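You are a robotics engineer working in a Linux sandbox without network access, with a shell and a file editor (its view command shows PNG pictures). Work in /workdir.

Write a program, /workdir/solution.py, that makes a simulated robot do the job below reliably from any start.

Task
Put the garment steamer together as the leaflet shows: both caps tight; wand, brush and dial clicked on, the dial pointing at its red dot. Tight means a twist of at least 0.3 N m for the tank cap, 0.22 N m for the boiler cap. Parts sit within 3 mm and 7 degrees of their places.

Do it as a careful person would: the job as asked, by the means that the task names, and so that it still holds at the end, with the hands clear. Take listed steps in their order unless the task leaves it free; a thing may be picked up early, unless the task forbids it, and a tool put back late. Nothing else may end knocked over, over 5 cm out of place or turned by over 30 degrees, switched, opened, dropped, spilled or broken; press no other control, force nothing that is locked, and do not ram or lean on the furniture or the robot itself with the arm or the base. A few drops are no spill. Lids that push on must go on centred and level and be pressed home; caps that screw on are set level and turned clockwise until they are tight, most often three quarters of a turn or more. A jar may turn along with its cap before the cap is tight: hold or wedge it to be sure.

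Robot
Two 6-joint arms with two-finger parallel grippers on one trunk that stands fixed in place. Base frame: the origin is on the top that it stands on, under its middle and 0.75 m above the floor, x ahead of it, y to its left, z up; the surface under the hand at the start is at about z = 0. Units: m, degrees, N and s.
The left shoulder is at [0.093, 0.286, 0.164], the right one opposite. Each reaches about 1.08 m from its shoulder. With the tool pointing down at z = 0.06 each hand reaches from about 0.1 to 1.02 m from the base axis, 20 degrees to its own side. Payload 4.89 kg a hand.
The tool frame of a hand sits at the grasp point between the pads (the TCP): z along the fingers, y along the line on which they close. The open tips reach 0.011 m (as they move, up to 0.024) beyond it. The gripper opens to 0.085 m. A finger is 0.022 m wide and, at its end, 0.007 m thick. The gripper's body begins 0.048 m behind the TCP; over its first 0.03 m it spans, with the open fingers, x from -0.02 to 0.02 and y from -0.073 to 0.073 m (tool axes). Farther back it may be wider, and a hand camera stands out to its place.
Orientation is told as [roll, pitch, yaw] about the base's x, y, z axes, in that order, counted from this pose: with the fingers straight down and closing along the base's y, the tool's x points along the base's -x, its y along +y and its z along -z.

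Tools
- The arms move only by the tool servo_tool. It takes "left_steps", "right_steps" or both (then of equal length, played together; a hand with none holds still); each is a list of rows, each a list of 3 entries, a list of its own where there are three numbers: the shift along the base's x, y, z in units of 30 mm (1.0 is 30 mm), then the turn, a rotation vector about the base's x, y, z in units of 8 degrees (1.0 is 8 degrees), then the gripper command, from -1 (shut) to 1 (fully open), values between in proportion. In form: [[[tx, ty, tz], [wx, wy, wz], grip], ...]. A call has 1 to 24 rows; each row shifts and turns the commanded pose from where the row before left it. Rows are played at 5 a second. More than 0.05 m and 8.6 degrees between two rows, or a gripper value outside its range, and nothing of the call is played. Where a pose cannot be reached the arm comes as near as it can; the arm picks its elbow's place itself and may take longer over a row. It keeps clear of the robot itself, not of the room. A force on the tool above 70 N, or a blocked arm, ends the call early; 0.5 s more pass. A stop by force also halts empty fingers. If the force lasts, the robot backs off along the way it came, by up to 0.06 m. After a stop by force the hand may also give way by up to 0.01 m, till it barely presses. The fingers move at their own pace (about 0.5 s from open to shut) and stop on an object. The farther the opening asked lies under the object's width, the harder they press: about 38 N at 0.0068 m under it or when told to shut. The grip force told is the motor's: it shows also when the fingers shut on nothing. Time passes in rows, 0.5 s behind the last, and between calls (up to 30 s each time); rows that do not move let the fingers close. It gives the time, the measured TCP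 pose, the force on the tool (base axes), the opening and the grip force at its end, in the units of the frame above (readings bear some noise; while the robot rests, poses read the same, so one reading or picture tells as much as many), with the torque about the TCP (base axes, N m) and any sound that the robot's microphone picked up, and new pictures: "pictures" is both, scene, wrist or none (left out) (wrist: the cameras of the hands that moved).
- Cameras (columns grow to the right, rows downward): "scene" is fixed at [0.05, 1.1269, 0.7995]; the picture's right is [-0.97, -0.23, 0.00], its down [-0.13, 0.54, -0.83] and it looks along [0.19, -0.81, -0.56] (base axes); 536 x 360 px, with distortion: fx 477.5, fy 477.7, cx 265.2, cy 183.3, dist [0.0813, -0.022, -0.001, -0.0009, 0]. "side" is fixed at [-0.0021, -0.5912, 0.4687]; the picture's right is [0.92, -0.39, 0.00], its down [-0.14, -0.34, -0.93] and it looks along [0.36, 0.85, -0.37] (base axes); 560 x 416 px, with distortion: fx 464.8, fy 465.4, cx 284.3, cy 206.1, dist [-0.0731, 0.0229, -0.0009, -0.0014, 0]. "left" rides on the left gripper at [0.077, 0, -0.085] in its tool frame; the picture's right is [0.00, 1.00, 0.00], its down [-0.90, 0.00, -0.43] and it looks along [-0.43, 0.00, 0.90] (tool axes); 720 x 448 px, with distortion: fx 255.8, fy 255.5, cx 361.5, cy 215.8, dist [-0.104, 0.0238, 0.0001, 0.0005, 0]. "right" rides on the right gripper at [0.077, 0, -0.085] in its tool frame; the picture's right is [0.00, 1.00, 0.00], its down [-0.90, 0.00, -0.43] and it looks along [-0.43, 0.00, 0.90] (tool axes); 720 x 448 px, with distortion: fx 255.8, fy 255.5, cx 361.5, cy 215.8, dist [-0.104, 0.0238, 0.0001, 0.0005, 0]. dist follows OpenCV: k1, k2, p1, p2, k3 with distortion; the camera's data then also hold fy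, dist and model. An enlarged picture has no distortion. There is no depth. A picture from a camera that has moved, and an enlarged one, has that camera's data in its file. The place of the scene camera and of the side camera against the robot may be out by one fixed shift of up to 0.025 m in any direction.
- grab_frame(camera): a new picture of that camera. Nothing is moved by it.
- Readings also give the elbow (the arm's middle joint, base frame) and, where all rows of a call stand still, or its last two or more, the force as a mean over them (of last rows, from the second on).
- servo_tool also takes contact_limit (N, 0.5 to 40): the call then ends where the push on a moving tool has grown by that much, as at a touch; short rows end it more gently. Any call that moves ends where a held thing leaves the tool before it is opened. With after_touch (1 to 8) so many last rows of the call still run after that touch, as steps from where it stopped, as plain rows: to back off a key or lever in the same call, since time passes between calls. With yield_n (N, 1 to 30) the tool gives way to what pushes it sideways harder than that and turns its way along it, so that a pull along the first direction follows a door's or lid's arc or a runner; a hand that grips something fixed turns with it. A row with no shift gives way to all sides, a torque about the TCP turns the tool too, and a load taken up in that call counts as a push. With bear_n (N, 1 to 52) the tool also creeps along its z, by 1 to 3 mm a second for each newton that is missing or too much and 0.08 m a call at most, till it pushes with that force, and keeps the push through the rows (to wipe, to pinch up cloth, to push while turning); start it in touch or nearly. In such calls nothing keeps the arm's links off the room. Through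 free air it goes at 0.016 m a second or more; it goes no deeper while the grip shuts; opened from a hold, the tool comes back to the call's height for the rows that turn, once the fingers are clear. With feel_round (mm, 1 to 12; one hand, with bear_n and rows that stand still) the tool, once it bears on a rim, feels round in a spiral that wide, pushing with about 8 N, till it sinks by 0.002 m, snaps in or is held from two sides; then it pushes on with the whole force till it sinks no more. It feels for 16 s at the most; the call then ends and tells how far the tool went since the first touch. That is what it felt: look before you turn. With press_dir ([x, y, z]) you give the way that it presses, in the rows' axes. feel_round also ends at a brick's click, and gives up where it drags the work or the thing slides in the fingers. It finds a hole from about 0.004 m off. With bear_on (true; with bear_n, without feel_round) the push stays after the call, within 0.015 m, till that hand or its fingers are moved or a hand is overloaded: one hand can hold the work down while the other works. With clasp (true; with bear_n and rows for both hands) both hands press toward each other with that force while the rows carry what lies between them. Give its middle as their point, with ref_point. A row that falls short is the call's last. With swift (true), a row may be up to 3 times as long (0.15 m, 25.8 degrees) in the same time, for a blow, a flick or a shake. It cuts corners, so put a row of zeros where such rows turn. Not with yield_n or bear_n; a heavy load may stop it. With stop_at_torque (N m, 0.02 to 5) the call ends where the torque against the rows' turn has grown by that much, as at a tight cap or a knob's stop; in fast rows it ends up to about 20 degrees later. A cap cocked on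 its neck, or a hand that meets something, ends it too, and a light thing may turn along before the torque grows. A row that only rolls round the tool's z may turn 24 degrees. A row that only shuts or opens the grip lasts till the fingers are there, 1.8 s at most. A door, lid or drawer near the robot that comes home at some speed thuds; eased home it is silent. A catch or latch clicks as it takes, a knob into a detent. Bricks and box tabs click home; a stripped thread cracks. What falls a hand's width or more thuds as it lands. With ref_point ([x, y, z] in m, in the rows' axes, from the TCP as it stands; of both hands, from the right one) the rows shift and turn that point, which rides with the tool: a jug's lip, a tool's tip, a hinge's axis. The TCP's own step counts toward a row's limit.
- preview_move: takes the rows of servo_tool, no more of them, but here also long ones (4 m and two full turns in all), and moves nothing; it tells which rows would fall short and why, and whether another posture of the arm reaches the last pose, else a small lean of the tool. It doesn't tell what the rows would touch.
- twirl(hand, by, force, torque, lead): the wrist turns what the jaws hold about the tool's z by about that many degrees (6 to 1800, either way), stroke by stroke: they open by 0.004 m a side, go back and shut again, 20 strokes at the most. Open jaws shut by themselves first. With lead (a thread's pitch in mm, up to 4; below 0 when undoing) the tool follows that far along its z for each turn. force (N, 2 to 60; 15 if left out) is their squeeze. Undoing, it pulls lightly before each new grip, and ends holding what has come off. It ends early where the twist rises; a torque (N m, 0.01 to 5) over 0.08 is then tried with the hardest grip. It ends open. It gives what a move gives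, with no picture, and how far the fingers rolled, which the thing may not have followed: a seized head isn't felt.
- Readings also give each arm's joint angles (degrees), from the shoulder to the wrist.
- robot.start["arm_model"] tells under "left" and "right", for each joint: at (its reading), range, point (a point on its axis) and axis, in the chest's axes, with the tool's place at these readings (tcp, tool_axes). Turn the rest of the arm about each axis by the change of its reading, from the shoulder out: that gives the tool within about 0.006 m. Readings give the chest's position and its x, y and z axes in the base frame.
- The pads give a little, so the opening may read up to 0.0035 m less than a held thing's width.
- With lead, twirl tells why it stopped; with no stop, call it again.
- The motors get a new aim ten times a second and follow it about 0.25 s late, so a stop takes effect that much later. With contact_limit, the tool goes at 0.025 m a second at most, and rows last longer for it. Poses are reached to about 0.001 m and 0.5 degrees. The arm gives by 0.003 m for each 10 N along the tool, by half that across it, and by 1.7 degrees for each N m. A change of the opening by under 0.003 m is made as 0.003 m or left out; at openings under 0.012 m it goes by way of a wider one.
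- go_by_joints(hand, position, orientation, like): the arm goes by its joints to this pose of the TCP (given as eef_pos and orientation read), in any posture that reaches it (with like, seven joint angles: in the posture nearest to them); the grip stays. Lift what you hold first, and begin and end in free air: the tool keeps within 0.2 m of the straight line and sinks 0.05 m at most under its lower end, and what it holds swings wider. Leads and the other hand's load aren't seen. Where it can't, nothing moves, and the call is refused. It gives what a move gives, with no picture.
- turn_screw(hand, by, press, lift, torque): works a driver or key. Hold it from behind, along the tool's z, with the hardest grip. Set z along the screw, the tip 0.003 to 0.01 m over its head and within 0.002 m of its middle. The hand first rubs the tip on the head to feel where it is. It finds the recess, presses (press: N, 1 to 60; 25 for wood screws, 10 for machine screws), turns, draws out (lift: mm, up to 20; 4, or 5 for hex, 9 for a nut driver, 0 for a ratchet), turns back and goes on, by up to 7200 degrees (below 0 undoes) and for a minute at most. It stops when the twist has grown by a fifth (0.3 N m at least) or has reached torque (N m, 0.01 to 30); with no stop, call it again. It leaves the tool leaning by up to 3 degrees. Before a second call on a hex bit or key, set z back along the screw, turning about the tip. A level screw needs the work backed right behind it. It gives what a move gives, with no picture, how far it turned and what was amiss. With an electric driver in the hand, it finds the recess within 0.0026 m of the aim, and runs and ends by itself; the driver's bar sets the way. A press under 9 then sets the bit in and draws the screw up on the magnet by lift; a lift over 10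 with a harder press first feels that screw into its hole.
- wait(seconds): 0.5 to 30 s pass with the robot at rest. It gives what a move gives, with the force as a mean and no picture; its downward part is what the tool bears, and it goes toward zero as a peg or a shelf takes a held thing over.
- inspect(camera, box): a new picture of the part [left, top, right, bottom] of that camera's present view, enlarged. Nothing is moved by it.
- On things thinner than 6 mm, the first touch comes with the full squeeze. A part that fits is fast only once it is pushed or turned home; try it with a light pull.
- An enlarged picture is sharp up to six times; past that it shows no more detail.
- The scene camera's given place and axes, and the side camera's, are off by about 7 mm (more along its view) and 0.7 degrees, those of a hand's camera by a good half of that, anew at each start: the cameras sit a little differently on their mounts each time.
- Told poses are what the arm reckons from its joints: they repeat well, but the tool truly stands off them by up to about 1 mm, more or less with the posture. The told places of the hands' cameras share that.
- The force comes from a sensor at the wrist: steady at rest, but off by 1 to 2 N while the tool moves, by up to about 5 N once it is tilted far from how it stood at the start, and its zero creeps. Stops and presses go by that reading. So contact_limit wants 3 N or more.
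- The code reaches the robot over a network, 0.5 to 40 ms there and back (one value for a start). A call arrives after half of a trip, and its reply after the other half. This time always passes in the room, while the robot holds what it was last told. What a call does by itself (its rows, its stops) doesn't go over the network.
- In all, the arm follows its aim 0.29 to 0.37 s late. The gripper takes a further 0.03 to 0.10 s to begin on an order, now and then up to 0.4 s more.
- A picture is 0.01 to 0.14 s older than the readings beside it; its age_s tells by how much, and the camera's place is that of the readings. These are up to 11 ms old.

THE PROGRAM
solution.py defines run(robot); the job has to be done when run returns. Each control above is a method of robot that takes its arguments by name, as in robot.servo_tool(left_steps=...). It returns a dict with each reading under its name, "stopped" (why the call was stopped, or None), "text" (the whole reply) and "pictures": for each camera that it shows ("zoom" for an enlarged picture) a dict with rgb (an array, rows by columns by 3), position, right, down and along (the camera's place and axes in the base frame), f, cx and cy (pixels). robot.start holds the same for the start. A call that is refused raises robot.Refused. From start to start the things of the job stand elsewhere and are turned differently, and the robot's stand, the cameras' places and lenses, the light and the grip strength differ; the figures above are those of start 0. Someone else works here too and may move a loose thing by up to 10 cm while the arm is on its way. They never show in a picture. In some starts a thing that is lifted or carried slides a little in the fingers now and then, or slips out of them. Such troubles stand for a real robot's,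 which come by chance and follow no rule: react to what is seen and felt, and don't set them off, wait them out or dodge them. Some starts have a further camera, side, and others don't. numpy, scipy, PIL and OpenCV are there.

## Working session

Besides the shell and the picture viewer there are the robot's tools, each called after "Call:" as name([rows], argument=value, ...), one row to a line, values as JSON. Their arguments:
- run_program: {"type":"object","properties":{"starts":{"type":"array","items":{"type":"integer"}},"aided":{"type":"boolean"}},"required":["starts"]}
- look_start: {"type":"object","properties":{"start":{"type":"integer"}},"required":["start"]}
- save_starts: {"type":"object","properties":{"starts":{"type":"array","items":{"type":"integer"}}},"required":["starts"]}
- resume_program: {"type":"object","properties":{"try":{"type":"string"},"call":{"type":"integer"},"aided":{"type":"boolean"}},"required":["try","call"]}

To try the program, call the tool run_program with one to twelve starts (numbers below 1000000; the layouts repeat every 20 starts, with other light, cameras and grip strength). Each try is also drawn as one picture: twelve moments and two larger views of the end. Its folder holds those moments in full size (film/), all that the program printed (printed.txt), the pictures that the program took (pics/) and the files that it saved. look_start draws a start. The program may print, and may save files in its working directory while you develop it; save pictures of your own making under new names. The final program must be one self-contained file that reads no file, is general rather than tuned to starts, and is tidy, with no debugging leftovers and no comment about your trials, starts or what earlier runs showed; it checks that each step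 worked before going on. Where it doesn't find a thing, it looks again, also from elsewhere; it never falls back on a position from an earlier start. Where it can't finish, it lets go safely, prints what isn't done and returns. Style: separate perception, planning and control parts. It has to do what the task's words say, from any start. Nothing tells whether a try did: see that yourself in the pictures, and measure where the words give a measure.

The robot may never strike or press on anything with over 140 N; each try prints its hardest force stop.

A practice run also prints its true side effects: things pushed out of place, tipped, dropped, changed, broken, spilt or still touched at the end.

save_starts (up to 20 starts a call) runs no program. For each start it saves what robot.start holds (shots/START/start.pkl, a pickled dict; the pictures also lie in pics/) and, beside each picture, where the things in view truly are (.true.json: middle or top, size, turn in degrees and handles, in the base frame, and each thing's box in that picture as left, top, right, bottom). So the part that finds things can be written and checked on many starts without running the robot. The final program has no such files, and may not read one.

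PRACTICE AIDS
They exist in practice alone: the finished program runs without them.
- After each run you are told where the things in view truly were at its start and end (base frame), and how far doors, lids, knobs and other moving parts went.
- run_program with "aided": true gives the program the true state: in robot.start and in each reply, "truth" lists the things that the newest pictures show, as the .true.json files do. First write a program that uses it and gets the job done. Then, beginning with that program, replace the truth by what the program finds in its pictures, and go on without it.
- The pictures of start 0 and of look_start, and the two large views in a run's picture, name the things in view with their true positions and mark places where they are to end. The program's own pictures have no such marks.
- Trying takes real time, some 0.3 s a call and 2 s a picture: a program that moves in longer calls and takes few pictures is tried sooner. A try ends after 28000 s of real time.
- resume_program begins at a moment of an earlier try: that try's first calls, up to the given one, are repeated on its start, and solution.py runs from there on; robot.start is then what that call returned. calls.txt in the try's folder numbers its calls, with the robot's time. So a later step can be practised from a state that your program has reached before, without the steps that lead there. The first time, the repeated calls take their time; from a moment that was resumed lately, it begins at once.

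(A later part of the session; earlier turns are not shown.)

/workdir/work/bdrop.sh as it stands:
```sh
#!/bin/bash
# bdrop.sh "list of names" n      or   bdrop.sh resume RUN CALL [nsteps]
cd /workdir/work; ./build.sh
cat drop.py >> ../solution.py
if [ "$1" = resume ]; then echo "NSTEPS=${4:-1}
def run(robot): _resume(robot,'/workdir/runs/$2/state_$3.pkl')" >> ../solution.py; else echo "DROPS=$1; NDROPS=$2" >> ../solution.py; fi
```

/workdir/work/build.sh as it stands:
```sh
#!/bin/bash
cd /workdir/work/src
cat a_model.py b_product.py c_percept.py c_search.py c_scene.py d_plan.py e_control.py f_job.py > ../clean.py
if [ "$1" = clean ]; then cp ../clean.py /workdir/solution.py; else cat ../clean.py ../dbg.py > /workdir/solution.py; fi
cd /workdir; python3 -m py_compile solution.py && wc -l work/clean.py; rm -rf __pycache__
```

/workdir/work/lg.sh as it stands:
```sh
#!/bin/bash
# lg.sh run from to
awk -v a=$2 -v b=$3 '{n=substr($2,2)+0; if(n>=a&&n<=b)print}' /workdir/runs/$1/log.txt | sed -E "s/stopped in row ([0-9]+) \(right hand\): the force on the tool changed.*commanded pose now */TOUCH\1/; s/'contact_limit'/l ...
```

```bash
cd /workdir/work; grep " hold \|>>>\|found\| load wand\|heard\|confirm" ../runs/041_start120/log.txt | cut -c1-170; ./bdrop.sh resume 039_start121 150
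```

```text
 470.9 #13   found wand (347.8 1.2 21.6 yaw -41.6 tilt 90.0) 0.46
 470.9 #13 hold wand (347.8 1.2 21.6 yaw -41.6 tilt 90.0) lean 17 rest 88 depth 25 4s
 504.6 #16 confirm wand True (348.4 0.6 22.2 yaw -42.5 tilt 90.0) [0.64] o2  
 504.6 #16 hold wand (348.4 0.6 22.2 yaw 137.5 tilt 90.0) lean 17 rest 88 depth 25 4s
 512.2 #20 confirm wand True (347.2 0.6 24.3 yaw 137.8 tilt 90.0) [0.54, 0.69] o4  
 526.7 #27 load wand 0.67 moved [0.7, -0.2, 0.0] rot [-0.0, -0.0, -0.0] depth 24.7 (153.4 -67.8 36.9 yaw -90.0 tilt 87.9) o5 
 532.1 #31 hold wand (153.1 -67.5 20.9 yaw -90.0 tilt 88.0) lean 34 rest None depth 34 1s
 534.7 #34 confirm wand True (152.2 -67.1 20.2 yaw -89.8 tilt 88.0) [0.67] o6  
 534.7 #34 hold wand (152.2 -67.1 20.2 yaw -89.8 tilt 88.0) lean 34 rest None depth 34 1s
 538.6 #37 confirm wand True (151.9 -67.0 23.2 yaw -89.2 tilt 91.9) [0.68, 0.77] o8  
 556.1 #49 load wand 0.51 moved [-0.2, -0.3, -0.0] rot [0.0, 0.0, 0.2] depth 34.8 (297.4 195.0 73.1 yaw 150.9 tilt 53.9) o9 
 561.6 #53 load wand 0.5 moved [0.1, 0.3, 0.0] rot [-0.0, -0.0, -0.3] depth 34.8 (244.8 100.9 77.9 yaw 151.1 tilt 0.3) o11 
 571.7 #60 confirm wand True (244.5 100.0 51.5 yaw 150.0 tilt 0.0) [0.73] o14  [1.1, 1.3, 0.0, 0.2]
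 571.7 #60 >>> wand: it is not home
 582.5 #64 confirm wand True (244.9 100.6 51.5 yaw 149.8 tilt 0.0) [0.87] o15  [0.3, 1.3, 0.0, 0.4]
 597.6 #74 confirm wand True (245.3 101.1 51.5 yaw 150.4 tilt 0.0) [0.81, 0.88] o19  [0.3, 1.3, 0.0, 0.1]
 610.3 #81     . servo 13 {'contact_limit': 30} [244.8, 102.3, 208.9] [0.3, 0.0, -29.6] F [0.0, -2.9, 26.5] Tz 0.03 gap 0.0 33.6 heard: snap
 612.8 #84 confirm wand True (245.4 100.5 50.1 yaw 150.5 tilt 0.0) [0.9] o21  [0.1, 0.5, 0.0, 0.0]
1730 work/clean.py
```

Call:
resume_program(try="039_start121", call=150)

```text
start 121: the program ran to its end; ended at 410 s after 26 calls; force stops 0; side effects: none; picture: runs/042_start121/film.png
truly, at the start (base frame, m): steamer base middle [0.322, 0.104, 0.036], turned 71.0 degrees; limescale trap middle [0.245, 0.328, 0.032], turned -90.0 degrees; seal ring middle [0.221, -0.084, 0.008], turned -92.0 degrees; water tank middle [0.415, 0.3, 0.045], turned -90.0 degrees; filter cartridge middle [0.33, 0.326, 0.039], turned -90.0 degrees; boiler cap middle [0.293, -0.086, 0.022], turned -92.0 degrees; steam dial middle [0.211, 0.282, 0.012], turned -140.0 degrees; tank cap middle [0.285, 0.28, 0.02], turned -90.0 degrees; steam wand middle [0.429, -0.09, 0.072], turned -92.0 degrees; fabric brush middle [0.361, -0.088, 0.013], turned -92.0 degrees; front flap middle [0.575, 0.523, 0.379], turned to 0.0 degrees (shut 0.0, open 90.0); front flap middle [0.57, 0.533, 0.295], turned to 0.0 degrees (shut 0.0, open 90.0); front flap middle [0.569, 0.506, 0.462], turned to 0.0 degrees (shut 0.0, open 90.0); front flap middle [0.572, 0.537, 0.211], turned to 0.0 degrees (shut 0.0, open 90.0); front flap middle [0.569, 0.498, 0.546], turned to 0.0 degrees (shut 0.0, open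 90.0); front flap middle [0.578, 0.54, 0.127], turned to 0.0 degrees (shut 0.0, open 90.0)
truly, at the end (base frame, m): steamer base middle [0.321, 0.104, 0.036], turned 72.0 degrees; limescale trap middle [0.305, 0.124, 0.06], turned -98.0 degrees; seal ring middle [0.305, 0.124, 0.054], turned -39.0 degrees; water tank middle [0.417, 0.354, 0.049], turned -88.0 degrees; filter cartridge middle [0.33, 0.326, 0.039], turned -90.0 degrees; boiler cap middle [0.304, 0.124, 0.075], turned -40.0 degrees; steam dial middle [0.364, 0.137, 0.059], turned 71.0 degrees; tank cap middle [0.285, 0.28, 0.02], turned -90.0 degrees; steam wand middle [0.429, -0.09, 0.072], turned -92.0 degrees; fabric brush middle [0.361, -0.088, 0.013], turned -92.0 degrees; front flap middle [0.579, 0.165, 0.127], turned to 0.0 degrees (shut 0.0, open 90.0); front flap middle [0.572, 0.537, 0.211], turned to 0.0 degrees (shut 0.0, open 90.0); front flap middle [0.57, 0.533, 0.295], turned to 0.0 degrees (shut 0.0, open 90.0); front flap middle [0.573, 0.166, 0.043], turned to 0.0 degrees (shut 0.0, open 90.0); tank tray middle [0.325, 0.3, 0.012], turned -90.0 degrees; front flap middle [0.578, 0.54, 0.127], turned to 0.0 degrees (shut 0.0, open 90.0)
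truly, parts that move: front flap turns from 0 (shut) to 90 (open) degrees: 0 at the start, 0 to 0 on the way, 0 at the end; front flap turns from 0 (shut) to 90 (open) degrees: 0 at the start, 0 to 0 on the way, 0 at the end; front flap turns from 0 (shut) to 90 (open) degrees: 0 at the start, 0 to 0 on the way, 0 at the end; front flap turns from 0 (shut) to 90 (open) degrees: 0 at the start, 0 to 0 on the way, 0 at the end; front flap turns from 0 (shut) to 90 (open) degrees: 0 at the start, 0 to 0 on the way, 0 at the end; front flap turns from 0 (shut) to 90 (open) degrees: 0 at the start, 0 to 0 on the way, 0 at the end; front flap turns from 0 (shut) to 90 (open) degrees: 0 at the start, 0 to 0 on the way, 0 at the end; front flap turns from 0 (shut) to 90 (open) degrees: 0 at the start, 0 to 0 on the way, 0 at the end
332s #14 water tank: the arm fell short of its aim
346s #16 water tank: the arm fell short of its aim
362s #18 water tank: the arm fell short of its aim
377s #20 water tank: the arm fell short of its aim
392s #22 water tank: the arm fell short of its aim
407s #24 water tank: the arm fell short of its aim
409s #25 Stopped gave up on the water tank
```

```bash
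cd /workdir/work; ./lg.sh 042_start121 12 17 420
```

```text
 298.9 #12 . servo 4 [400.7,-99.5,279.9] [0.0,0.1,-0.2] F [-0.3,-0.1,-0.2] Tz -0.01 gap 43.5 0.1 
 298.9 #13 survey 1 missing: []
 298.9 #13 found water tank (420.4 318.0 28.3 yaw -88.8 tilt 60.0) 0.51
 298.9 #13 hold water tank (420.4 318.0 28.3 yaw -88.8 tilt 60.0) None 11s
 331.7 #14 . servo 11 [470.4,320.5,279.9] [0.2,-0.3,0.7] F [-0.4,-0.3,0.2] Tz 0.01 gap 43.5 0.0 right hand out of reach,approached as far as the arm can: row 10 (row 10: joint 3 at its end (1 is at the sho
 331.7 #14 >>> water tank: the arm fell short of its aim
 333.0 #15 . servo 9 {lim: 10} [469.4,317.9,287.3] [0.4,-0.3,0.7] F [0.5,0.0,-0.6] Tz 0.0 gap 43.5 0.1 right hand out of reach,approached as far as the arm can: row 3 (row 3: joint 3 at its end (1 is at the shoul
 333.0 #15 hold water tank (420.4 318.0 28.3 yaw -88.8 tilt 60.0) None 12s
 346.5 #16 . servo 5 [469.4,318.4,119.9] [0.4,-0.6,1.7] F [0.3,0.1,0.6] Tz -0.02 gap 43.5 0.1 
 346.5 #16 >>> water tank: the arm fell short of its aim
 349.0 #17 . servo 9 {lim: 10} [469.6,318.7,159.1] [0.4,-0.6,1.7] F [0.2,-0.2,-0.5] Tz -0.01 gap 43.5 0.0 
 349.0 #17 hold water tank (420.4 318.0 28.3 yaw -88.8 tilt 60.0) None 12s
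```

```bash
cd /workdir/work; ls; wc -l src/*; cat src/a_model*; cat src/b_product*
```

```text
a.txt
b.txt
basefit.pk
bdrop.sh
build.sh
cal0.py
clean.py
dbg.py
dims.py
dims2.py
drop.py
e1.py
e10.py
e11.py
e12.py
e2.py
e3.py
e4.py
e5.py
e6.py
e7.py
e8.py
e9.py
exp_head.py
geo.py
inject.py
lay.py
lg.sh
lib0.py
lib1.py
m.png
m0.npy
m2.png
margins.py
mkstate.py
mock.py
mont.py
old_clean.py
rect.py
src
src_v1
src_v2
src_v3
src_v4
src_v5
src_v6
sub.py
t1.py
t10.py
t11.py
t12.py
t13.py
t14.py
t15.py
t16.py
t17.py
t18.py
t19.py
t2.py
t20.py
t21.py
t22.py
t23.py
t24.py
t25.py
t26.py
t27.py
t28.py
t29.py
t3.py
t30.py
t31.py
t32.py
t33.py
t34.py
t35.py
t36.py
t37.py
t38.py
t4.py
t5.py
t6.py
t7.py
t8.py
t9.py
  204 src/a_model.py
  249 src/b_product.py
  198 src/c_percept.py
  196 src/c_scene.py
  141 src/c_search.py
  275 src/d_plan.py
  113 src/e_control.py
  354 src/f_job.py
 1730 total
"""Puts the garment steamer together in the order of its leaflet.

The right arm does the work and sees with its hand camera; the left arm is swung out of the way.
Sections: geometry, the product, perception, planning, control, the job.
Lengths are in metres and angles in degrees; the sizes of parts are written in millimetres.
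"""
import collections
import contextlib
import copy
import dataclasses
import functools
import itertools
import math

import cv2
import numpy as np
from scipy.ndimage import gaussian_filter, maximum_filter
from scipy.spatial.transform import Rotation

# ------------------------------------------------------------------------------------------------
# Geometry
# ------------------------------------------------------------------------------------------------

MM = 1e-3
UP = np.array([0.0, 0.0, 1.0])
inv = np.linalg.inv


def shift(x=0.0, y=0.0, z=0.0):
    T = np.eye(4)
    T[:3, 3] = x, y, z
    return T


def turn(x=0.0, y=0.0, z=0.0):
    """The rotation about the origin by a rotation vector."""
    T = np.eye(4)
    T[:3, :3] = Rotation.from_rotvec([x, y, z], degrees=True).as_matrix()
    return T


def raised(T, height):
    return shift(z=height) @ T


def apply(T, points):
    return points @ T[:3, :3].T + T[:3, 3]


def unit(v):
    return v / np.maximum(np.linalg.norm(v, axis=-1, keepdims=True), 1e-12)


def heading(v):
    return math.degrees(math.atan2(v[1], v[0]))


def wrap(angle):
    return (angle + 180) % 360 - 180


def angle_between(a, b):
    return math.degrees(math.acos(np.clip(unit(a) @ unit(b), -1, 1)))


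def tilt(T):
    """How far a frame's z leans from straight up."""
    return angle_between(T[:3, 2], UP)


def levelled(T, pivot):
    """The pose set upright about a point of its own frame."""
    return shift(*apply(T, pivot)) @ turn(z=heading(T[:, 0])) @ shift(*-pivot)


def rotation_vector(T):
    return Rotation.from_matrix(T[:3, :3]).as_rotvec(degrees=True)


class Solid:
    """An upright block: round if `half` is a radius, rectangular if it is two half sizes.

    `foot` is its half size at the bottom if it tapers, `bore` that of a hole from the top, and
    `hollow` the half size and depth of one from below. `bevel` and `lead` are the chamfers of the top's
    outer and inner edge. A block that is not `sharp` hides and obstructs, but has no edges to measure.
    """

    def __init__(self, half, z, colour=None, at=(0, 0), foot=None, bore=None, hollow=None, bevel=0.0, lead=0.0,
                 sharp=True):
        self.half = np.atleast_1d(half) * MM
        self.foot = self.half if foot is None else np.atleast_1d(foot) * MM
        self.bore = None if bore is None else np.atleast_1d(bore) * MM
        self.hollow = None if hollow is None else (np.atleast_1d(hollow[0]) * MM, hollow[1] * MM)
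        self.round = len(self.half) == 1
        self.low, self.high = z[0] * MM, z[1] * MM
        self.at = np.array(at) * MM
        self.bevel, self.lead = bevel * MM, lead * MM
        self.colour, self.sharp = colour, sharp

    def moved(self, offset):
        solid = copy.copy(self)
        solid.at, solid.low, solid.high = self.at + offset[:2], self.low + offset[2], self.high + offset[2]
        return solid

    def _half_at(self, z):
        if self.foot is self.half:
            return self.half
        share = np.clip((np.asarray(z) - self.low) / (self.high - self.low), 0, 1)
        return self.foot + share[..., None] * (self.half - self.foot)

    def _beyond(self, xy, half):
        if self.round:
            return np.hypot(xy[..., 0], xy[..., 1]) - half[..., 0]
        return np.maximum(np.abs(xy[..., 0]) - half[..., 0], np.abs(xy[..., 1]) - half[..., 1])

    def distance(self, points):
        """How far the points lie outside the block at least; negative inside."""
        xy, z = points[..., :2] - self.at, points[..., 2]
        wall = self._beyond(xy, self._half_at(z)) + np.clip(z - self.high + self.bevel, 0, self.bevel)
        outside = np.maximum(wall, np.maximum(self.low - z, z - self.high))
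        if self.bore is not None:
            chamfer = np.clip(z - self.high + self.lead, 0, self.lead)
            outside = np.maximum(outside, chamfer - self._beyond(xy, self.bore))
        if self.hollow:
            outside = np.maximum(outside, np.minimum(-self._beyond(xy, self.hollow[0]), self.low + self.hollow[1] - z))
        return outside

    def _loop(self, half, z, spacing, extent=1.0):
        """Points and tangents along a level outline; `extent` under 1 leaves out the corners."""
        if self.round:
            count = int(np.clip(2 * np.pi * half[0] / spacing, 12, 72))
            a = np.arange(count) * 2 * np.pi / count
            xy, along = half * np.c_[np.cos(a), np.sin(a)], np.c_[-np.sin(a), np.cos(a)]
        else:
            sx, sy = (np.linspace(-extent, extent, int(np.clip(2 * h / spacing + 1.5, 3, 20))) for h in half)
            xy = half * np.concatenate([np.c_[sx, 0 * sx + side] for side in (-1, 1)]
                                       + [np.c_[0 * sy + side, sy] for side in (-1, 1)])
            along = np.repeat(np.eye(2), [2 * len(sx), 2 * len(sy)], axis=0)
        return np.c_[self.at + xy, np.full(len(xy), z)], np.c_[along, np.zeros(len(xy))]

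    def edges(self, eye, spacing):
        """Points and tangents of the creases, and of the outline as seen from `eye`."""
        loops = [(self.half, self.high - self.bevel)]
        if self.high > self.low:
            loops.append((self.foot, self.low))
        if self.bevel:
            loops.append((self.half - self.bevel, self.high))
        if self.bore is not None:
            loops += [(self.bore, self.high - self.lead), (self.bore, self.low)]
        if self.lead:
            loops.append((self.bore + self.lead, self.high))
        if self.hollow:
            loops += [(self.hollow[0], self.low), (self.hollow[0], self.low + self.hollow[1])]
        lines = [self._loop(half, z, spacing, 0.85) for half, z in loops]
        if self.round:
            towards = eye[:2] - self.at
            middle = math.atan2(towards[1], towards[0])
            aside = math.acos(min(1.0, self.half[0] / max(np.hypot(*towards), 1e-6)))
            corners = [(math.cos(middle + s * aside), math.sin(middle + s * aside)) for s in (-1, 1)]
        else:
            corners = itertools.product((-1, 1), repeat=2)
        share = np.linspace(0.12, 0.88, min(int((self.high - self.low) / spacing), 16))[:, None]
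        for corner in corners:
            bottom = np.r_[self.at + self.foot * corner, self.low]
            top = np.r_[self.at + self.half * corner, self.high]
            lines.append((bottom + share * (top - bottom), np.tile(unit(top - bottom), (len(share), 1))))
        return lines

    def skin(self, spacing):
        """Points spread over the walls and both ends."""
        heights = np.linspace(self.low, self.high - self.bevel, int((self.high - self.low) / spacing) + 2)
        loops = [(self._half_at(z), z) for z in heights]
        for half, z in ((self.foot, self.low), (self.half, self.high)):
            core = np.zeros_like(half) if self.bore is None else self.bore + self.lead
            count = max(int((half - core).min() / spacing), 1)
            loops += [(core + (half - core) * (k + 0.5) / count, z) for k in range(count)]
        return np.concatenate([self._loop(half, z, spacing)[0] for half, z in loops])


class Shape:
    """Blocks that form one rigid body, whose real edges lie within `tolerance` of theirs."""

    def __init__(self, *solids, spacing=4 * MM, tolerance=0.35 * MM):
        self.solids, self.tolerance = solids, tolerance
        skins = [solid.skin(spacing) for solid in solids]
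        self.skin = np.concatenate(skins)
        self.under_skin = np.concatenate([skin + 0.07 * (skin.mean(0) - skin) for skin in skins])
        self.paint = np.concatenate([[solid.colour or ""] * len(s) for solid, s in zip(solids, skins)])
        self.low, self.high = self.skin.min(0), self.skin.max(0)
        self.middle = (self.low + self.high) / 2

    def box(self, T, margin):
        """The corners of a box round the body at pose T."""
        return apply(T, np.array(list(itertools.product(*zip(self.low - margin, self.high + margin)))))

    def lowest(self, T):
        return apply(T, self.skin)[:, 2].min()

    def distance(self, points):
        return np.min([solid.distance(points) for solid in self.solids], axis=0)

    def edges(self, eye, spacing=2 * MM):
        lines = [line for solid in self.solids if solid.sharp for line in solid.edges(eye, spacing)]
        return np.concatenate([p for p, _ in lines]), np.concatenate([t for _, t in lines])


# ------------------------------------------------------------------------------------------------
# The product and the hand
# ------------------------------------------------------------------------------------------------

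# Middle hue, half width of the hue and least saturation of each colour.
HUES = {"purple": (282, 38, 0.18), "blue": (218, 12, 0.45), "sky": (205, 12, 0.3),
        "green": (135, 25, 0.3), "red": (10, 14, 0.5)}
SATURATION, BRIGHTNESS = 1, 2
ALL_ROUND = range(0, 360, 15)


@dataclasses.dataclass
class Marks:
    """Spots that tell a thing's front from the `turns` at which it otherwise looks the same.

    They are lower in one channel than the places `beside` them, face along `normal`, and are looked for
    within `slack` of their places.
    """
    spots: list
    beside: list
    normal: tuple
    channel: int
    turns: tuple = (0, 180)
    slack: int = 1


@dataclasses.dataclass
class Grip:
    """A way to hold a part: the fingertips' middle, the width between them, and the hand's turns.

    The fingers close across the part's axis, or along it if `endwise`.
    """
    tips: tuple
    width: float
    turns: tuple = ALL_ROUND
    squeeze: float = 12
    soft: bool = False
    endwise: bool = False

    @property
    def open_gap(self):
        return (self.width + 11) * MM

    @property
    def held_gap(self):
        return (self.width - self.squeeze * self.soft) * MM

    def frames(self):
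        """Frames at the tips in the part's frame, whose y is the line on which the fingers close."""
        return [shift(*np.array(self.tips) * MM) @ turn(z=angle) @ turn(x=90 * self.endwise) for angle in self.turns]


@dataclasses.dataclass(eq=False)
class Thing:
    """A part, and how it goes onto its host.

    It ends at `seat` in the host's frame. It first meets the host `entry` above that, and rests
    `loose` above it until it is clicked on or screwed to `twist` (N m) on a thread of `pitch`.
    It is fitted by its `grip`, from above; by its `pinches` it is turned over if it has fallen.
    It begins in a `holder` if it has one, and is `reversible` if it goes on either way up.
    """
    name: str
    shape: Shape
    host: "Thing" = None
    seat: tuple = (0, 0, 0)
    entry: float = 0
    loose: float = 0
    grip: Grip = None
    pinches: tuple = ()
    marks: Marks = None
    holder: Shape = None
    reversible: bool = False
    clicks: bool = False
    twist: float = 0
    pitch: float = 0

    @property
    def round(self):
        return self.shape.solids[0].round

    @property
    def on_host(self):
        return shift(*np.array(self.seat) * MM)

    @property
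    def on_base(self):
        return self.host.on_base @ self.on_host if self.host else np.eye(4)

    @property
    def spins(self):
        """The turns about its seat with which it may be put on."""
        return [turn(z=angle) for angle in ([0] if self.marks else range(0, 360, 10))]

    def rests(self):
        """The poses in which it can lie on the level z = 0, upright first."""
        def settled(T):
            return raised(T, -self.shape.lowest(T))

        def on_side(angle):
            leans = [settled(turn(y=90 + lean) @ turn(z=angle)) for lean in range(-18, 19)]
            return min(leans, key=lambda T: apply(T, self.shape.middle)[2])

        if self.reversible:
            return [np.eye(4)]
        return [np.eye(4), settled(turn(y=180)), *map(on_side, range(0, 360, 180 if self.round else 90))]


def dot(radius, angle, colour=None):
    a = math.radians(angle)
    return Solid(radius, (50.15, 50.15), colour, at=(45 + 20.5 * math.cos(a), -30 + 20.5 * math.sin(a)))


BASE = Thing("base", Shape(
    Solid((100, 55), (0, 50), "white", sharp=False),
    Solid((32.8, 46.8), (50, 64), "purple", at=(-60, 0), bore=(28.8, 42.8), lead=2),
    Solid((14.35, 12.35), (50, 68), "purple", at=(74, 22), bore=(9.4, 7.4), lead=2),
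    Solid(15, (50, 72), at=(14, 22), bore=9.7, lead=1.2, bevel=0.4),
    Solid(3, (50, 60), at=(45, -30), bevel=1),
    dot(2.7, 180), dot(0.95, 135), dot(1.4, 90), dot(1.9, 45)))

TRAP = Thing(
    "limescale trap",
    Shape(Solid(8.5, (0, 40), "metal"), Solid(13.5, (40, 43), "metal"), Solid(7, (43, 55), "metal", bevel=1)),
    BASE, seat=(14, 22, 32), entry=40, grip=Grip((0, 0, 45), 14, squeeze=9),
    pinches=[Grip((0, 0, 54), 14), Grip((0, 0, 57), 14), Grip((0, 0, 10), 17), Grip((0, 0, 27), 17)],
    holder=Shape(Solid(12.4, (0, 18), bore=9.2)))

RING = Thing(
    "seal ring", Shape(Solid(21, (0, 8), "red", bore=15.8)),
    BASE, seat=(14, 22, 50), entry=37, grip=Grip((0, 0, 1.5), 42, squeeze=17, soft=True),
    pinches=[Grip((0, 0, 4), 42, squeeze=17, soft=True)], reversible=True)

BOILER_CAP = Thing(
    "boiler cap", Shape(Solid(21, (0, 35), "black", hollow=(17.5, 32), bevel=1.6)),
    BASE, seat=(14, 22, 58), entry=29, loose=6, grip=Grip((0, 0, 15), 42), pinches=[Grip((0, 0, 17.5), 42)],
    twist=0.22, pitch=2)

DIAL = Thing(
    "dial",
    Shape(Solid(15, (0, 16), "purple", hollow=(3.3, 10), bevel=1.3), Solid((7, 1.4), (16.6, 16.6), at=(-7.5, 0))),
    BASE, seat=(45, -30, 51), entry=9, loose=1, grip=Grip((0, 0, 6), 30), pinches=[Grip((0, 0, 8), 30)], clicks=True,
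    marks=Marks([(-x, 0, 16) for x in range(3, 13)], [(0, 4, 0), (0, -4, 0)], (0, 0, 1), SATURATION,
                turns=range(0, 360, 4)))

TANK = Thing(
    "water tank",
    Shape(Solid((28, 42), (0, 70), "sky"), Solid(18, (70, 82), "sky", bore=13.2, lead=1, bevel=0.4),
          tolerance=0.7 * MM),
    BASE, seat=(-60, 0, 50), entry=14, grip=Grip((0, 0, 50), 56, turns=(90, 270)),
    pinches=[Grip((0, 0, 41), 56, turns=(90, 270)),
             *(Grip((0, y, 35), 70, turns=(90, 270), endwise=True) for y in (-33, 33))],
    marks=Marks([(x, -42, z) for x in range(-6, 7) for z in (27.8, 41, 54.3)], [(0, 0, 4), (0, 0, -4)],
                (0, -1, 0), SATURATION, slack=2))

FILTER = Thing(
    "filter", Shape(Solid(12, (0, 55)), Solid(16.5, (55, 58), "green"), Solid(7, (58, 70), "green", bevel=1)),
    TANK, seat=(0, 0, 27), entry=55, grip=Grip((0, 0, 60), 14, squeeze=9),
    pinches=[Grip((0, 0, 69), 14), Grip((0, 0, 72), 14), Grip((0, 0, 14), 24), Grip((0, 0, 42), 24)],
    holder=Shape(Solid(16, (0, 19), bore=12.7)))

TANK_CAP = Thing(
    "tank cap", Shape(Solid(23, (0, 31), "blue", hollow=(19.5, 28), bevel=1.5)),
    TANK, seat=(0, 0, 71), entry=26, loose=6, grip=Grip((0, 0, 11), 46), pinches=[Grip((0, 0, 15.5), 46)],
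    twist=0.3, pitch=3)

WAND = Thing(
    "wand",
    Shape(Solid((40, 15.8), (99, 133.3), "white"), Solid((40, 15.8), (77, 99), foot=(13.5, 15.8)),
          Solid((39, 16.6), (97, 101), sharp=False),  # covers the seam between these two, which are flush
          Solid(14, (19, 77), "purple"), Solid((9, 7), (0, 19), sharp=False), tolerance=0.7 * MM),
    BASE, seat=(74, 22, 50), entry=18, loose=1.4, grip=Grip((0, 0, 110), 32, turns=(0, 180)), clicks=True,
    pinches=[*(Grip((0, 0, z), 28) for z in (40, 50, 62)), Grip((0, 0, 108), 32, turns=(0, 180))],
    marks=Marks([(x, -16.5, 107.5) for x in range(-25, 26, 10)] + [(x, -16.5, 95.5) for x in (-10, 0, 10)],
                [(5, 0, 0), (-5, 0, 0)], (0, -1, 0), BRIGHTNESS, slack=3),
    holder=Shape(Solid((14, 12), (0, 17), bore=(9.6, 7.6))))

BRUSH = Thing(
    "brush",
    Shape(Solid((43.4, 19.5), (0, 17.3), "purple", hollow=((40.5, 16.5), 13)),
          Solid((39, 4.6), (2, 14), "black", at=(0, -24), sharp=False)),
    WAND, seat=(0, 0, 121), entry=14, loose=1, grip=Grip((0, -4.5, 6), 48, turns=(0, 180)), clicks=True,
    pinches=[Grip((0, -4.5, 8.6), 48, turns=(0, 180)),
             *(Grip((x, 0, 8.6), 17.3, turns=(0, 180), endwise=True) for x in (-34, 34))],
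    marks=Marks([(x, -25, 13) for x in range(-34, 35, 2)], [(0, 20, 5)], (0, 0, 1), BRIGHTNESS))

STEPS = (TRAP, RING, BOILER_CAP, DIAL, TANK, FILTER, TANK_CAP, WAND, BRUSH)


@functools.lru_cache(None)
def assembly(count):
    """The shape of the base with the first parts fitted to it."""
    solids = [solid.moved(thing.on_base[:3, 3]) for thing in (BASE, *STEPS[:count]) for solid in thing.shape.solids]
    return Shape(*solids, tolerance=(0.7 if count else 0.35) * MM)


FULL_GAP = 85 * MM
DOWN = np.diag([-1.0, 1.0, -1.0, 1.0])  # the tool with its fingers straight down
CAMERA_AT = np.array([77, 0, -85]) * MM
CAMERA_BODY = Shape(Solid((30, 22), (-130, -76), at=(80, 0)), spacing=8 * MM)


def tip_reach(gap):
    """How far the fingertips stand beyond the TCP; their links swing on an arc."""
    return math.sqrt(0.0575 ** 2 - (gap / 2 - 0.0055) ** 2) - 0.033


@functools.lru_cache(None)
def gripper_shape(gap_mm):
    half, tip = gap_mm / 2, tip_reach(gap_mm * MM) / MM
    finger = [(11.3, 0, 7.6, tip - 38, tip), (12, 7, 14, tip - 38, tip - 8), (14, 7, 24, tip - 45, tip - 24),
              (20, 2, 32, -95, tip - 38)]
    blocks = [Solid((x, (outer - inner) / 2), (back, front), at=(0, side * (half + (inner + outer) / 2)))
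              for x, inner, outer, back, front in finger for side in (-1, 1)]
    return Shape(*blocks, Solid((20, 25), (-80, -48)), Solid(42, (-200, -78)), spacing=6 * MM)


def gripper(gap):
    """The gripper's shape in the tool frame at an opening."""
    return gripper_shape(round(gap / MM))


@dataclasses.dataclass
class Hold:
    """A part as it sits in the fingers: `pose` is in the tool frame.

    If it is not to be fitted from this hold, `rest` is the pose in which it is to be put down.
    """
    part: Thing
    grip: Grip
    pose: np.ndarray
    rest: np.ndarray = None

    @property
    def rights(self):
        """Whether the part is left upright."""
        return self.rest is None or tilt(self.rest) < 1

    @property
    def depth(self):
        """How far the fingertips reach past the part's near end."""
        skin = apply(self.pose, self.part.shape.skin)
        return tip_reach(self.grip.held_gap) - skin[np.abs(skin[:, 0]) < 14 * MM, 2].min()

    def tool_at(self, T):
        """The tool's pose when the part is at T."""
        return T @ inv(self.pose)
```

```bash
cd /workdir/work; cat src/d_plan*
```

```text
# ------------------------------------------------------------------------------------------------
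# Planning
# ------------------------------------------------------------------------------------------------

LEAN = 56  # how far the hand may lean from straight down


class Trouble(Exception):
    """A step did not go as planned."""


class Wrist:
    """Ties a pose of the tool to the places of the wrist's joints and to the last one's angle, its roll."""

    RANGE = 168
    RADIUS = 0.065

    def __init__(self, start, side):
        model = start["arm_model"][side]
        points, along = np.array(model["point"]), np.array(model["tool_axes"][2])
        self.length = (model["tcp"] - points[-2]) @ along
        centre = model["tcp"] - self.length * along
        self.offset = (centre - points[0]) @ model["axis"][1]
        self.links = np.linalg.norm(points[-2] - centre), (points[-3] - points[-2]) @ model["axis"][1]
        self.column = (start["chest position"] + points[0]) * [1, 1, 0]

    def _axes(self, position, along):
        """The axis of the elbow, and the tool's x at no roll."""
        centre = position - self.length * along - self.column
        pan = heading(centre) - math.degrees(math.asin(np.clip(self.offset / np.hypot(*centre[:2]), -1, 1)))
        elbow = turn(z=pan)[:3, 1]
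        return elbow, unit(np.cross(elbow, along))

    def pose(self, position, along, roll):
        x = self._axes(position, along)[1]
        T = shift(*position)
        T[:3, :3] = np.c_[x, np.cross(along, x), along]
        return T @ turn(z=roll)

    def roll(self, T):
        return heading((inv(self.pose(T[:3, 3], T[:3, 2], 0)) @ T)[:, 0])

    def joints(self, T):
        """Points along the middle of the wrist's housings."""
        elbow, x = self._axes(T[:3, 3], T[:3, 2])
        steps = [T[:3, 3] - self.length * T[:3, 2], *[self.links[0] / 2 * x] * 2, *[self.links[1] / 2 * elbow] * 2]
        return np.cumsum(steps, axis=0)

    def between(self, start, goal, shares):
        """Poses on the straight way from start to goal, along which the last joint stays in range."""
        first, last = self.roll(start), self.roll(goal)
        mixes = ((share, start + share * (goal - start)) for share in shares)
        return [self.pose(T[:3, 3], unit(T[:3, 2]), first + share * (last - first)) for share, T in mixes]

    def swung(self, pan, reach, height):
        """The pose, fingers down, with the whole arm swung round to `pan`."""
        return shift(*self.column) @ turn(z=pan) @ shift(reach, self.offset, height) @ DOWN


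class Planner:
    """Chooses holds, viewpoints and routes that keep clear of what is known to stand about."""

    BACK = 0.555      # the boxes at the back of the bench begin here
    CLUTTER = 0.12    # to the sides of the job's things, other things may pile up this high
    RIM = 0.01        # the height of the trays' rims
    CEILING = 0.38
    TRUNK = 0.09      # the robot's own trunk ends here
    BENCH = tuple(itertools.product((0.2, 0.33, 0.45), (0.0, 0.1, 0.19)))  # places between the trays

    def __init__(self, scene, wrist):
        self.scene, self.wrist = scene, wrist
        self.blocked = []  # poses of the tool at which the fingers met something unforeseen

    def _room(self, points, without):
        """How far points keep from the things and from the bounds of the work area."""
        bodies = self.scene.bodies()
        x, y, z = points.T
        farthest, across = [T[0, 3] + 0.03 for _, T in bodies], [T[1, 3] for _, T in bodies] or [0]
        outside = np.maximum(min(across) - y, y - max(across)) - 0.06
        least = min(max([self.BACK, *farthest]) - x.max(), (z - np.minimum(outside, self.CLUTTER)).min())
        for shape, T in self.scene.bodies(without):
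            local = apply(inv(T), points)
            near = np.all((local > shape.low - 0.08) & (local < shape.high + 0.08), axis=1)
            if near.any():
                least = min(least, shape.distance(local[near]).min())
        return least

    def clearance(self, tool, gap, handled=None):
        """How much room the hand and its load have. At a part that is `handled`, the fingers may come low."""
        points, load = [gripper(gap).skin, CAMERA_BODY.skin], self.scene.load
        if load and not handled:
            points.append(apply(load.pose, load.part.shape.skin))
        points, joints = apply(tool, np.concatenate(points)), self.wrist.joints(tool)
        lowest = CAMERA_BODY.lowest(tool) if handled else points[:, 2].min()
        least = min(self._room(points, handled), lowest - self.RIM)
        if tilt(tool) < 170:
            least = min(least, min(self._room(joints, None), joints[:, 2].min() - self.RIM) - Wrist.RADIUS)
        return least

    def clear_above(self, tool, gap):
        """The pose, raised until the hand is free there."""
        for height in np.arange(0, max(self.CEILING - tool[2, 3], MM), 0.01):
            if self.clearance(raised(tool, height), gap) > 15 * MM:
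                return raised(tool, height)
        return None

    def route(self, start, goal, gap):
        """Up, across and down again, no higher than is needed."""
        length = np.linalg.norm((goal - start)[:2, 3])
        swing = abs(self.wrist.roll(goal) - self.wrist.roll(start)) + angle_between(start[:3, 2], goal[:3, 2])
        if length < 5 * MM and swing < 3:
            return [goal]
        shares = np.linspace(0, 1, int(length / 0.012 + swing / 8) + 2)
        for level in np.arange(max(start[2, 3], goal[2, 3], 0.06), self.CEILING, 0.01):
            ends = [raised(T, level - T[2, 3]) for T in (start, goal)]
            needed = min([12 * MM] + [self.clearance(raised(T, 0.5), gap) - MM for T in ends])
            if all(self.clearance(T, gap) > needed for T in self.wrist.between(*ends, shares)):
                return [end for end, T in zip(ends, (start, goal)) if level > T[2, 3] + MM] + [goal]
        raise Trouble("there is no free way")

    def vantage(self, point, azimuth, back, height, gap):
        """A free pose with the camera `height` over a point and `back` from it towards `azimuth`."""
        for swerve, nearer in itertools.product((0, 20, -20, 45, -45, 90, -90, 180), (0, 0.04)):
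            tool = shift(*point) @ turn(z=azimuth + swerve) @ shift(back, 0, height) @ turn(x=180) @ shift(*-CAMERA_AT)
            tool = shift(x=-nearer) @ tool
            if abs(self.wrist.roll(tool)) < Wrist.RANGE and (free := self.clear_above(tool, gap)) is not None:
                return free
        raise Trouble("there is no free place to look from")

    def _merit(self, hold, T, roll):
        """Rates the hand's pose at a part that is at T, by its clearance and the wrist's way from `roll`."""
        tool, gap = hold.tool_at(T), hold.grip.open_gap
        if abs(self.wrist.roll(tool)) > Wrist.RANGE or tilt(tool) < 180 - LEAN:
            return -np.inf
        if tilt(tool) < 170 and self.wrist.joints(tool)[:, 0].min() < self.TRUNK + Wrist.RADIUS:
            return -np.inf
        near, least = stand_off(hold, T), np.inf
        for pose in tool, (tool + near) / 2, near, raised(near, 0.03), raised(near, 0.07):
            least = min(least, self.clearance(pose, gap, hold.part))
            if least < 2 * MM:
                return -np.inf
        blocked = sum(np.linalg.norm((tool - other)[:3, 3]) < 15 * MM and abs(tool[:3, 1] @ other[:3, 1]) > 0.85
                      and angle_between(tool[:3, 2], other[:3, 2]) < 10 for other in self.blocked)
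        return min(least / MM, 14) - abs(self.wrist.roll(tool) - roll) / 40 - 30 * blocked

    def hold(self, part, tool, doubt=None):
        """The best way to take a part, to fit it if it stands upright or else to turn it over; or None.

        `doubt` rates the ground under fingertips that come down lower than a tray's rim.
        """
        T, grip = self.scene.poses[part], part.grip
        holds = [Hold(part, grip, inv(frame @ DOWN @ shift(z=-tip_reach(grip.held_gap)))) for frame in grip.frames()]
        if part.reversible and tilt(T) > 90:
            T = self.scene.poses[part] = T @ shift(z=part.shape.high[2]) @ turn(x=180)

        def merit(hold):
            taking = hold.tool_at(T)
            rating = self._merit(hold, T, self.wrist.roll(tool))
            if doubt and rating > -np.inf and gripper(grip.held_gap).lowest(taking) < self.RIM - 2 * MM:
                rating -= sum(doubt(apply(taking, footprint(grip, side))) for side in (-1, 1))
            if part.marks and rating > -np.inf:
                rating += self._merit(hold, self.scene.seat(part), self.wrist.roll(taking))
            return rating

        turning = functools.partial(self._turning_hold, T=T, roll=self.wrist.roll(tool))
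        return best_by(merit, holds) or turning(pinch_holds(part, T)) or turning(pinch_holds(part, T, awkward=True))

    def _turning_hold(self, holds, T, roll):
        """Of these holds, one that sets a fallen part upright, or else lays it where that can be done next."""
        merits = [self._merit(hold, T, roll) + 40 * hold.rights + 20 * (hold.rest is None) + hold.depth / MM / 2
                  for hold in holds]
        in_turn = (holds[i] for i in np.argsort(merits)[::-1][:60] if merits[i] > -np.inf)
        return next((hold for hold in in_turn if self._leads_on(hold, T)), None)

    def _leads_on(self, hold, T):
        """Whether a part that is taken at T can be brought to where its hold says."""
        if hold.rest is None:
            return any(self._merit(hold, self.scene.seat(hold.part) @ spin, 0) > -np.inf for spin in hold.part.spins)
        return any(merit > -np.inf for merit, _ in self._landings(hold, T))

    def _spots(self, part, T):
        """Level places: where things stood, the bench away from the trays, and the tank's socket."""
        scene = self.scene
        on_trays = [scene.origins.get(other, scene.poses.get(other, T))[:2, 3] for other in STEPS]
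        spots = [shift(*origin[:3, 3]) for other, origin in scene.origins.items() if not other.holder]
        spots += [shift(*xy) for xy in self.BENCH if np.linalg.norm(np.subtract(on_trays, xy), axis=1).min() > 0.09]
        return spots if TANK in scene.fitted or part is TANK else [*spots, scene.seat(TANK)]

    def _landings(self, hold, T):
        """The poses in which a held part could be put down as its hold says, each with its merit."""
        part, roll = hold.part, self.wrist.roll(hold.tool_at(T))
        if hold.rights and part.holder and part in self.scene.origins:
            for yaw in range(0, 360, 30 if part.round else 180):
                pose = self.scene.origins[part] @ turn(z=yaw)
                yield self._merit(hold, pose, roll) + 40, pose
        rest = shift(*-apply(hold.rest, part.shape.middle)[:2]) @ hold.rest
        sequels = [later for later in ([] if hold.rights else pinch_holds(part, rest))
                   if later.rights and self._leads_on(later, T)]
        for spot, yaw in itertools.product(self._spots(part, T), range(0, 360, 30)):
            pose = spot @ turn(z=yaw) @ rest
            room = self._room(apply(raised(pose, 12 * MM), part.shape.skin), part)
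            merit = self._merit(hold, pose, roll) + min(room / MM, 40) / 4 if room > 6 * MM else -np.inf
            if merit > -np.inf and not hold.rights:
                merit += max((self._merit(later, pose, roll) for later in sequels), default=-np.inf)
            yield merit, pose

    def landing(self, hold, T):
        """The best pose in which to put down a held part that is now at T."""
        merit, pose = max(self._landings(hold, T), key=lambda landing: landing[0], default=(-np.inf, None))
        if merit == -np.inf:
            raise Trouble("there is no room to put it down")
        return pose

    def spin(self, tool):
        """The turn about its seat with which the load is best put on; a cap is left room to be screwed."""
        load, part = self.scene.load, self.scene.load.part
        roll = -Wrist.RANGE if part.twist else self.wrist.roll(tool)
        best = best_by(lambda spin: self._merit(load, self.scene.seat(part) @ spin, roll), part.spins)
        if best is None:
            load.rest = np.eye(4)
            raise Trouble("its seat cannot be reached with this hold")
        return best


def best_by(merit, options):
    """The option with the highest merit; None if there is none that will do."""
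    merits = [merit(option) for option in options]
    return options[int(np.argmax(merits))] if max(merits, default=-np.inf) > -np.inf else None


def pinch_holds(part, T, awkward=False):
    """The holds on a part that lies at T, each with a rest in which the hand could put it down again.

    A slender part, which comes in a holder, may also be fitted straight from such a hold.
    In `awkward` holds the fingers may close on a slant and hold by their very tips.
    """
    holds = []
    for grip in part.pinches:
        slant = 0.56 if awkward else 0.14 if grip.turns is ALL_ROUND else 0.3
        level = [frame for frame in grip.frames() if abs((T @ frame)[2, 1]) < slant]
        for frame, lean in itertools.product(level[::len(level) // 12 + 1], range(0, 360, 9)):
            tips = frame @ turn(y=lean) @ DOWN
            spin = turn(z=-heading(frame[:, 0])) if part.round else np.eye(4)
            for rest in (rest @ spin for rest in part.rests):
                leans = 180 - tilt(T @ tips), 180 - tilt(rest @ tips)
                turned = angle_between(rest[2, :3], T[2, :3]) > 45
                if max(leans) < (LEAN if turned else 36 if awkward else 23) and tilt(rest) < 135:
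                    holds += deepest(Hold(part, grip, inv(tips), rest), T, (4 if awkward else 12) * MM)
    return holds + [dataclasses.replace(hold, rest=None) for hold in holds if hold.rights and part.holder]


def deepest(hold, T, most):
    """The hold, given for the fingertips, up to `most` deeper as the part and the floor allow; none if none does."""
    shape, grip = hold.part.shape, hold.grip
    shut, opened = gripper(grip.held_gap), gripper(grip.open_gap)
    for deeper in np.arange(most, -3 * MM, -2 * MM):
        trial = dataclasses.replace(hold, pose=shift(z=tip_reach(grip.held_gap) - deeper) @ hold.pose)
        way = (shift(z=back) @ trial.pose for back in np.linspace(0, trial.depth, 5))
        if (shut.lowest(trial.tool_at(T)) > shape.lowest(T) + MM and shut.lowest(trial.tool_at(hold.rest)) > MM
                and all(opened.distance(apply(pose, shape.skin)).min() > 0.5 * MM for pose in way)):
            return [trial]
    return []


def stand_off(hold, T):
    """The tool's pose with the fingertips drawn back clear of a part at T."""
    return hold.tool_at(T) @ shift(z=-hold.depth - 12 * MM)


def footprint(grip, side):
    """The points, in the tool frame, over which a fingertip comes down and closes."""
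    across = side * np.linspace((grip.width / 2 + 2) * MM, grip.open_gap / 2 + 11 * MM, 24)
    return np.array(list(itertools.product(np.linspace(-13, 13, 14) * MM, across, [tip_reach(grip.held_gap)])))
```

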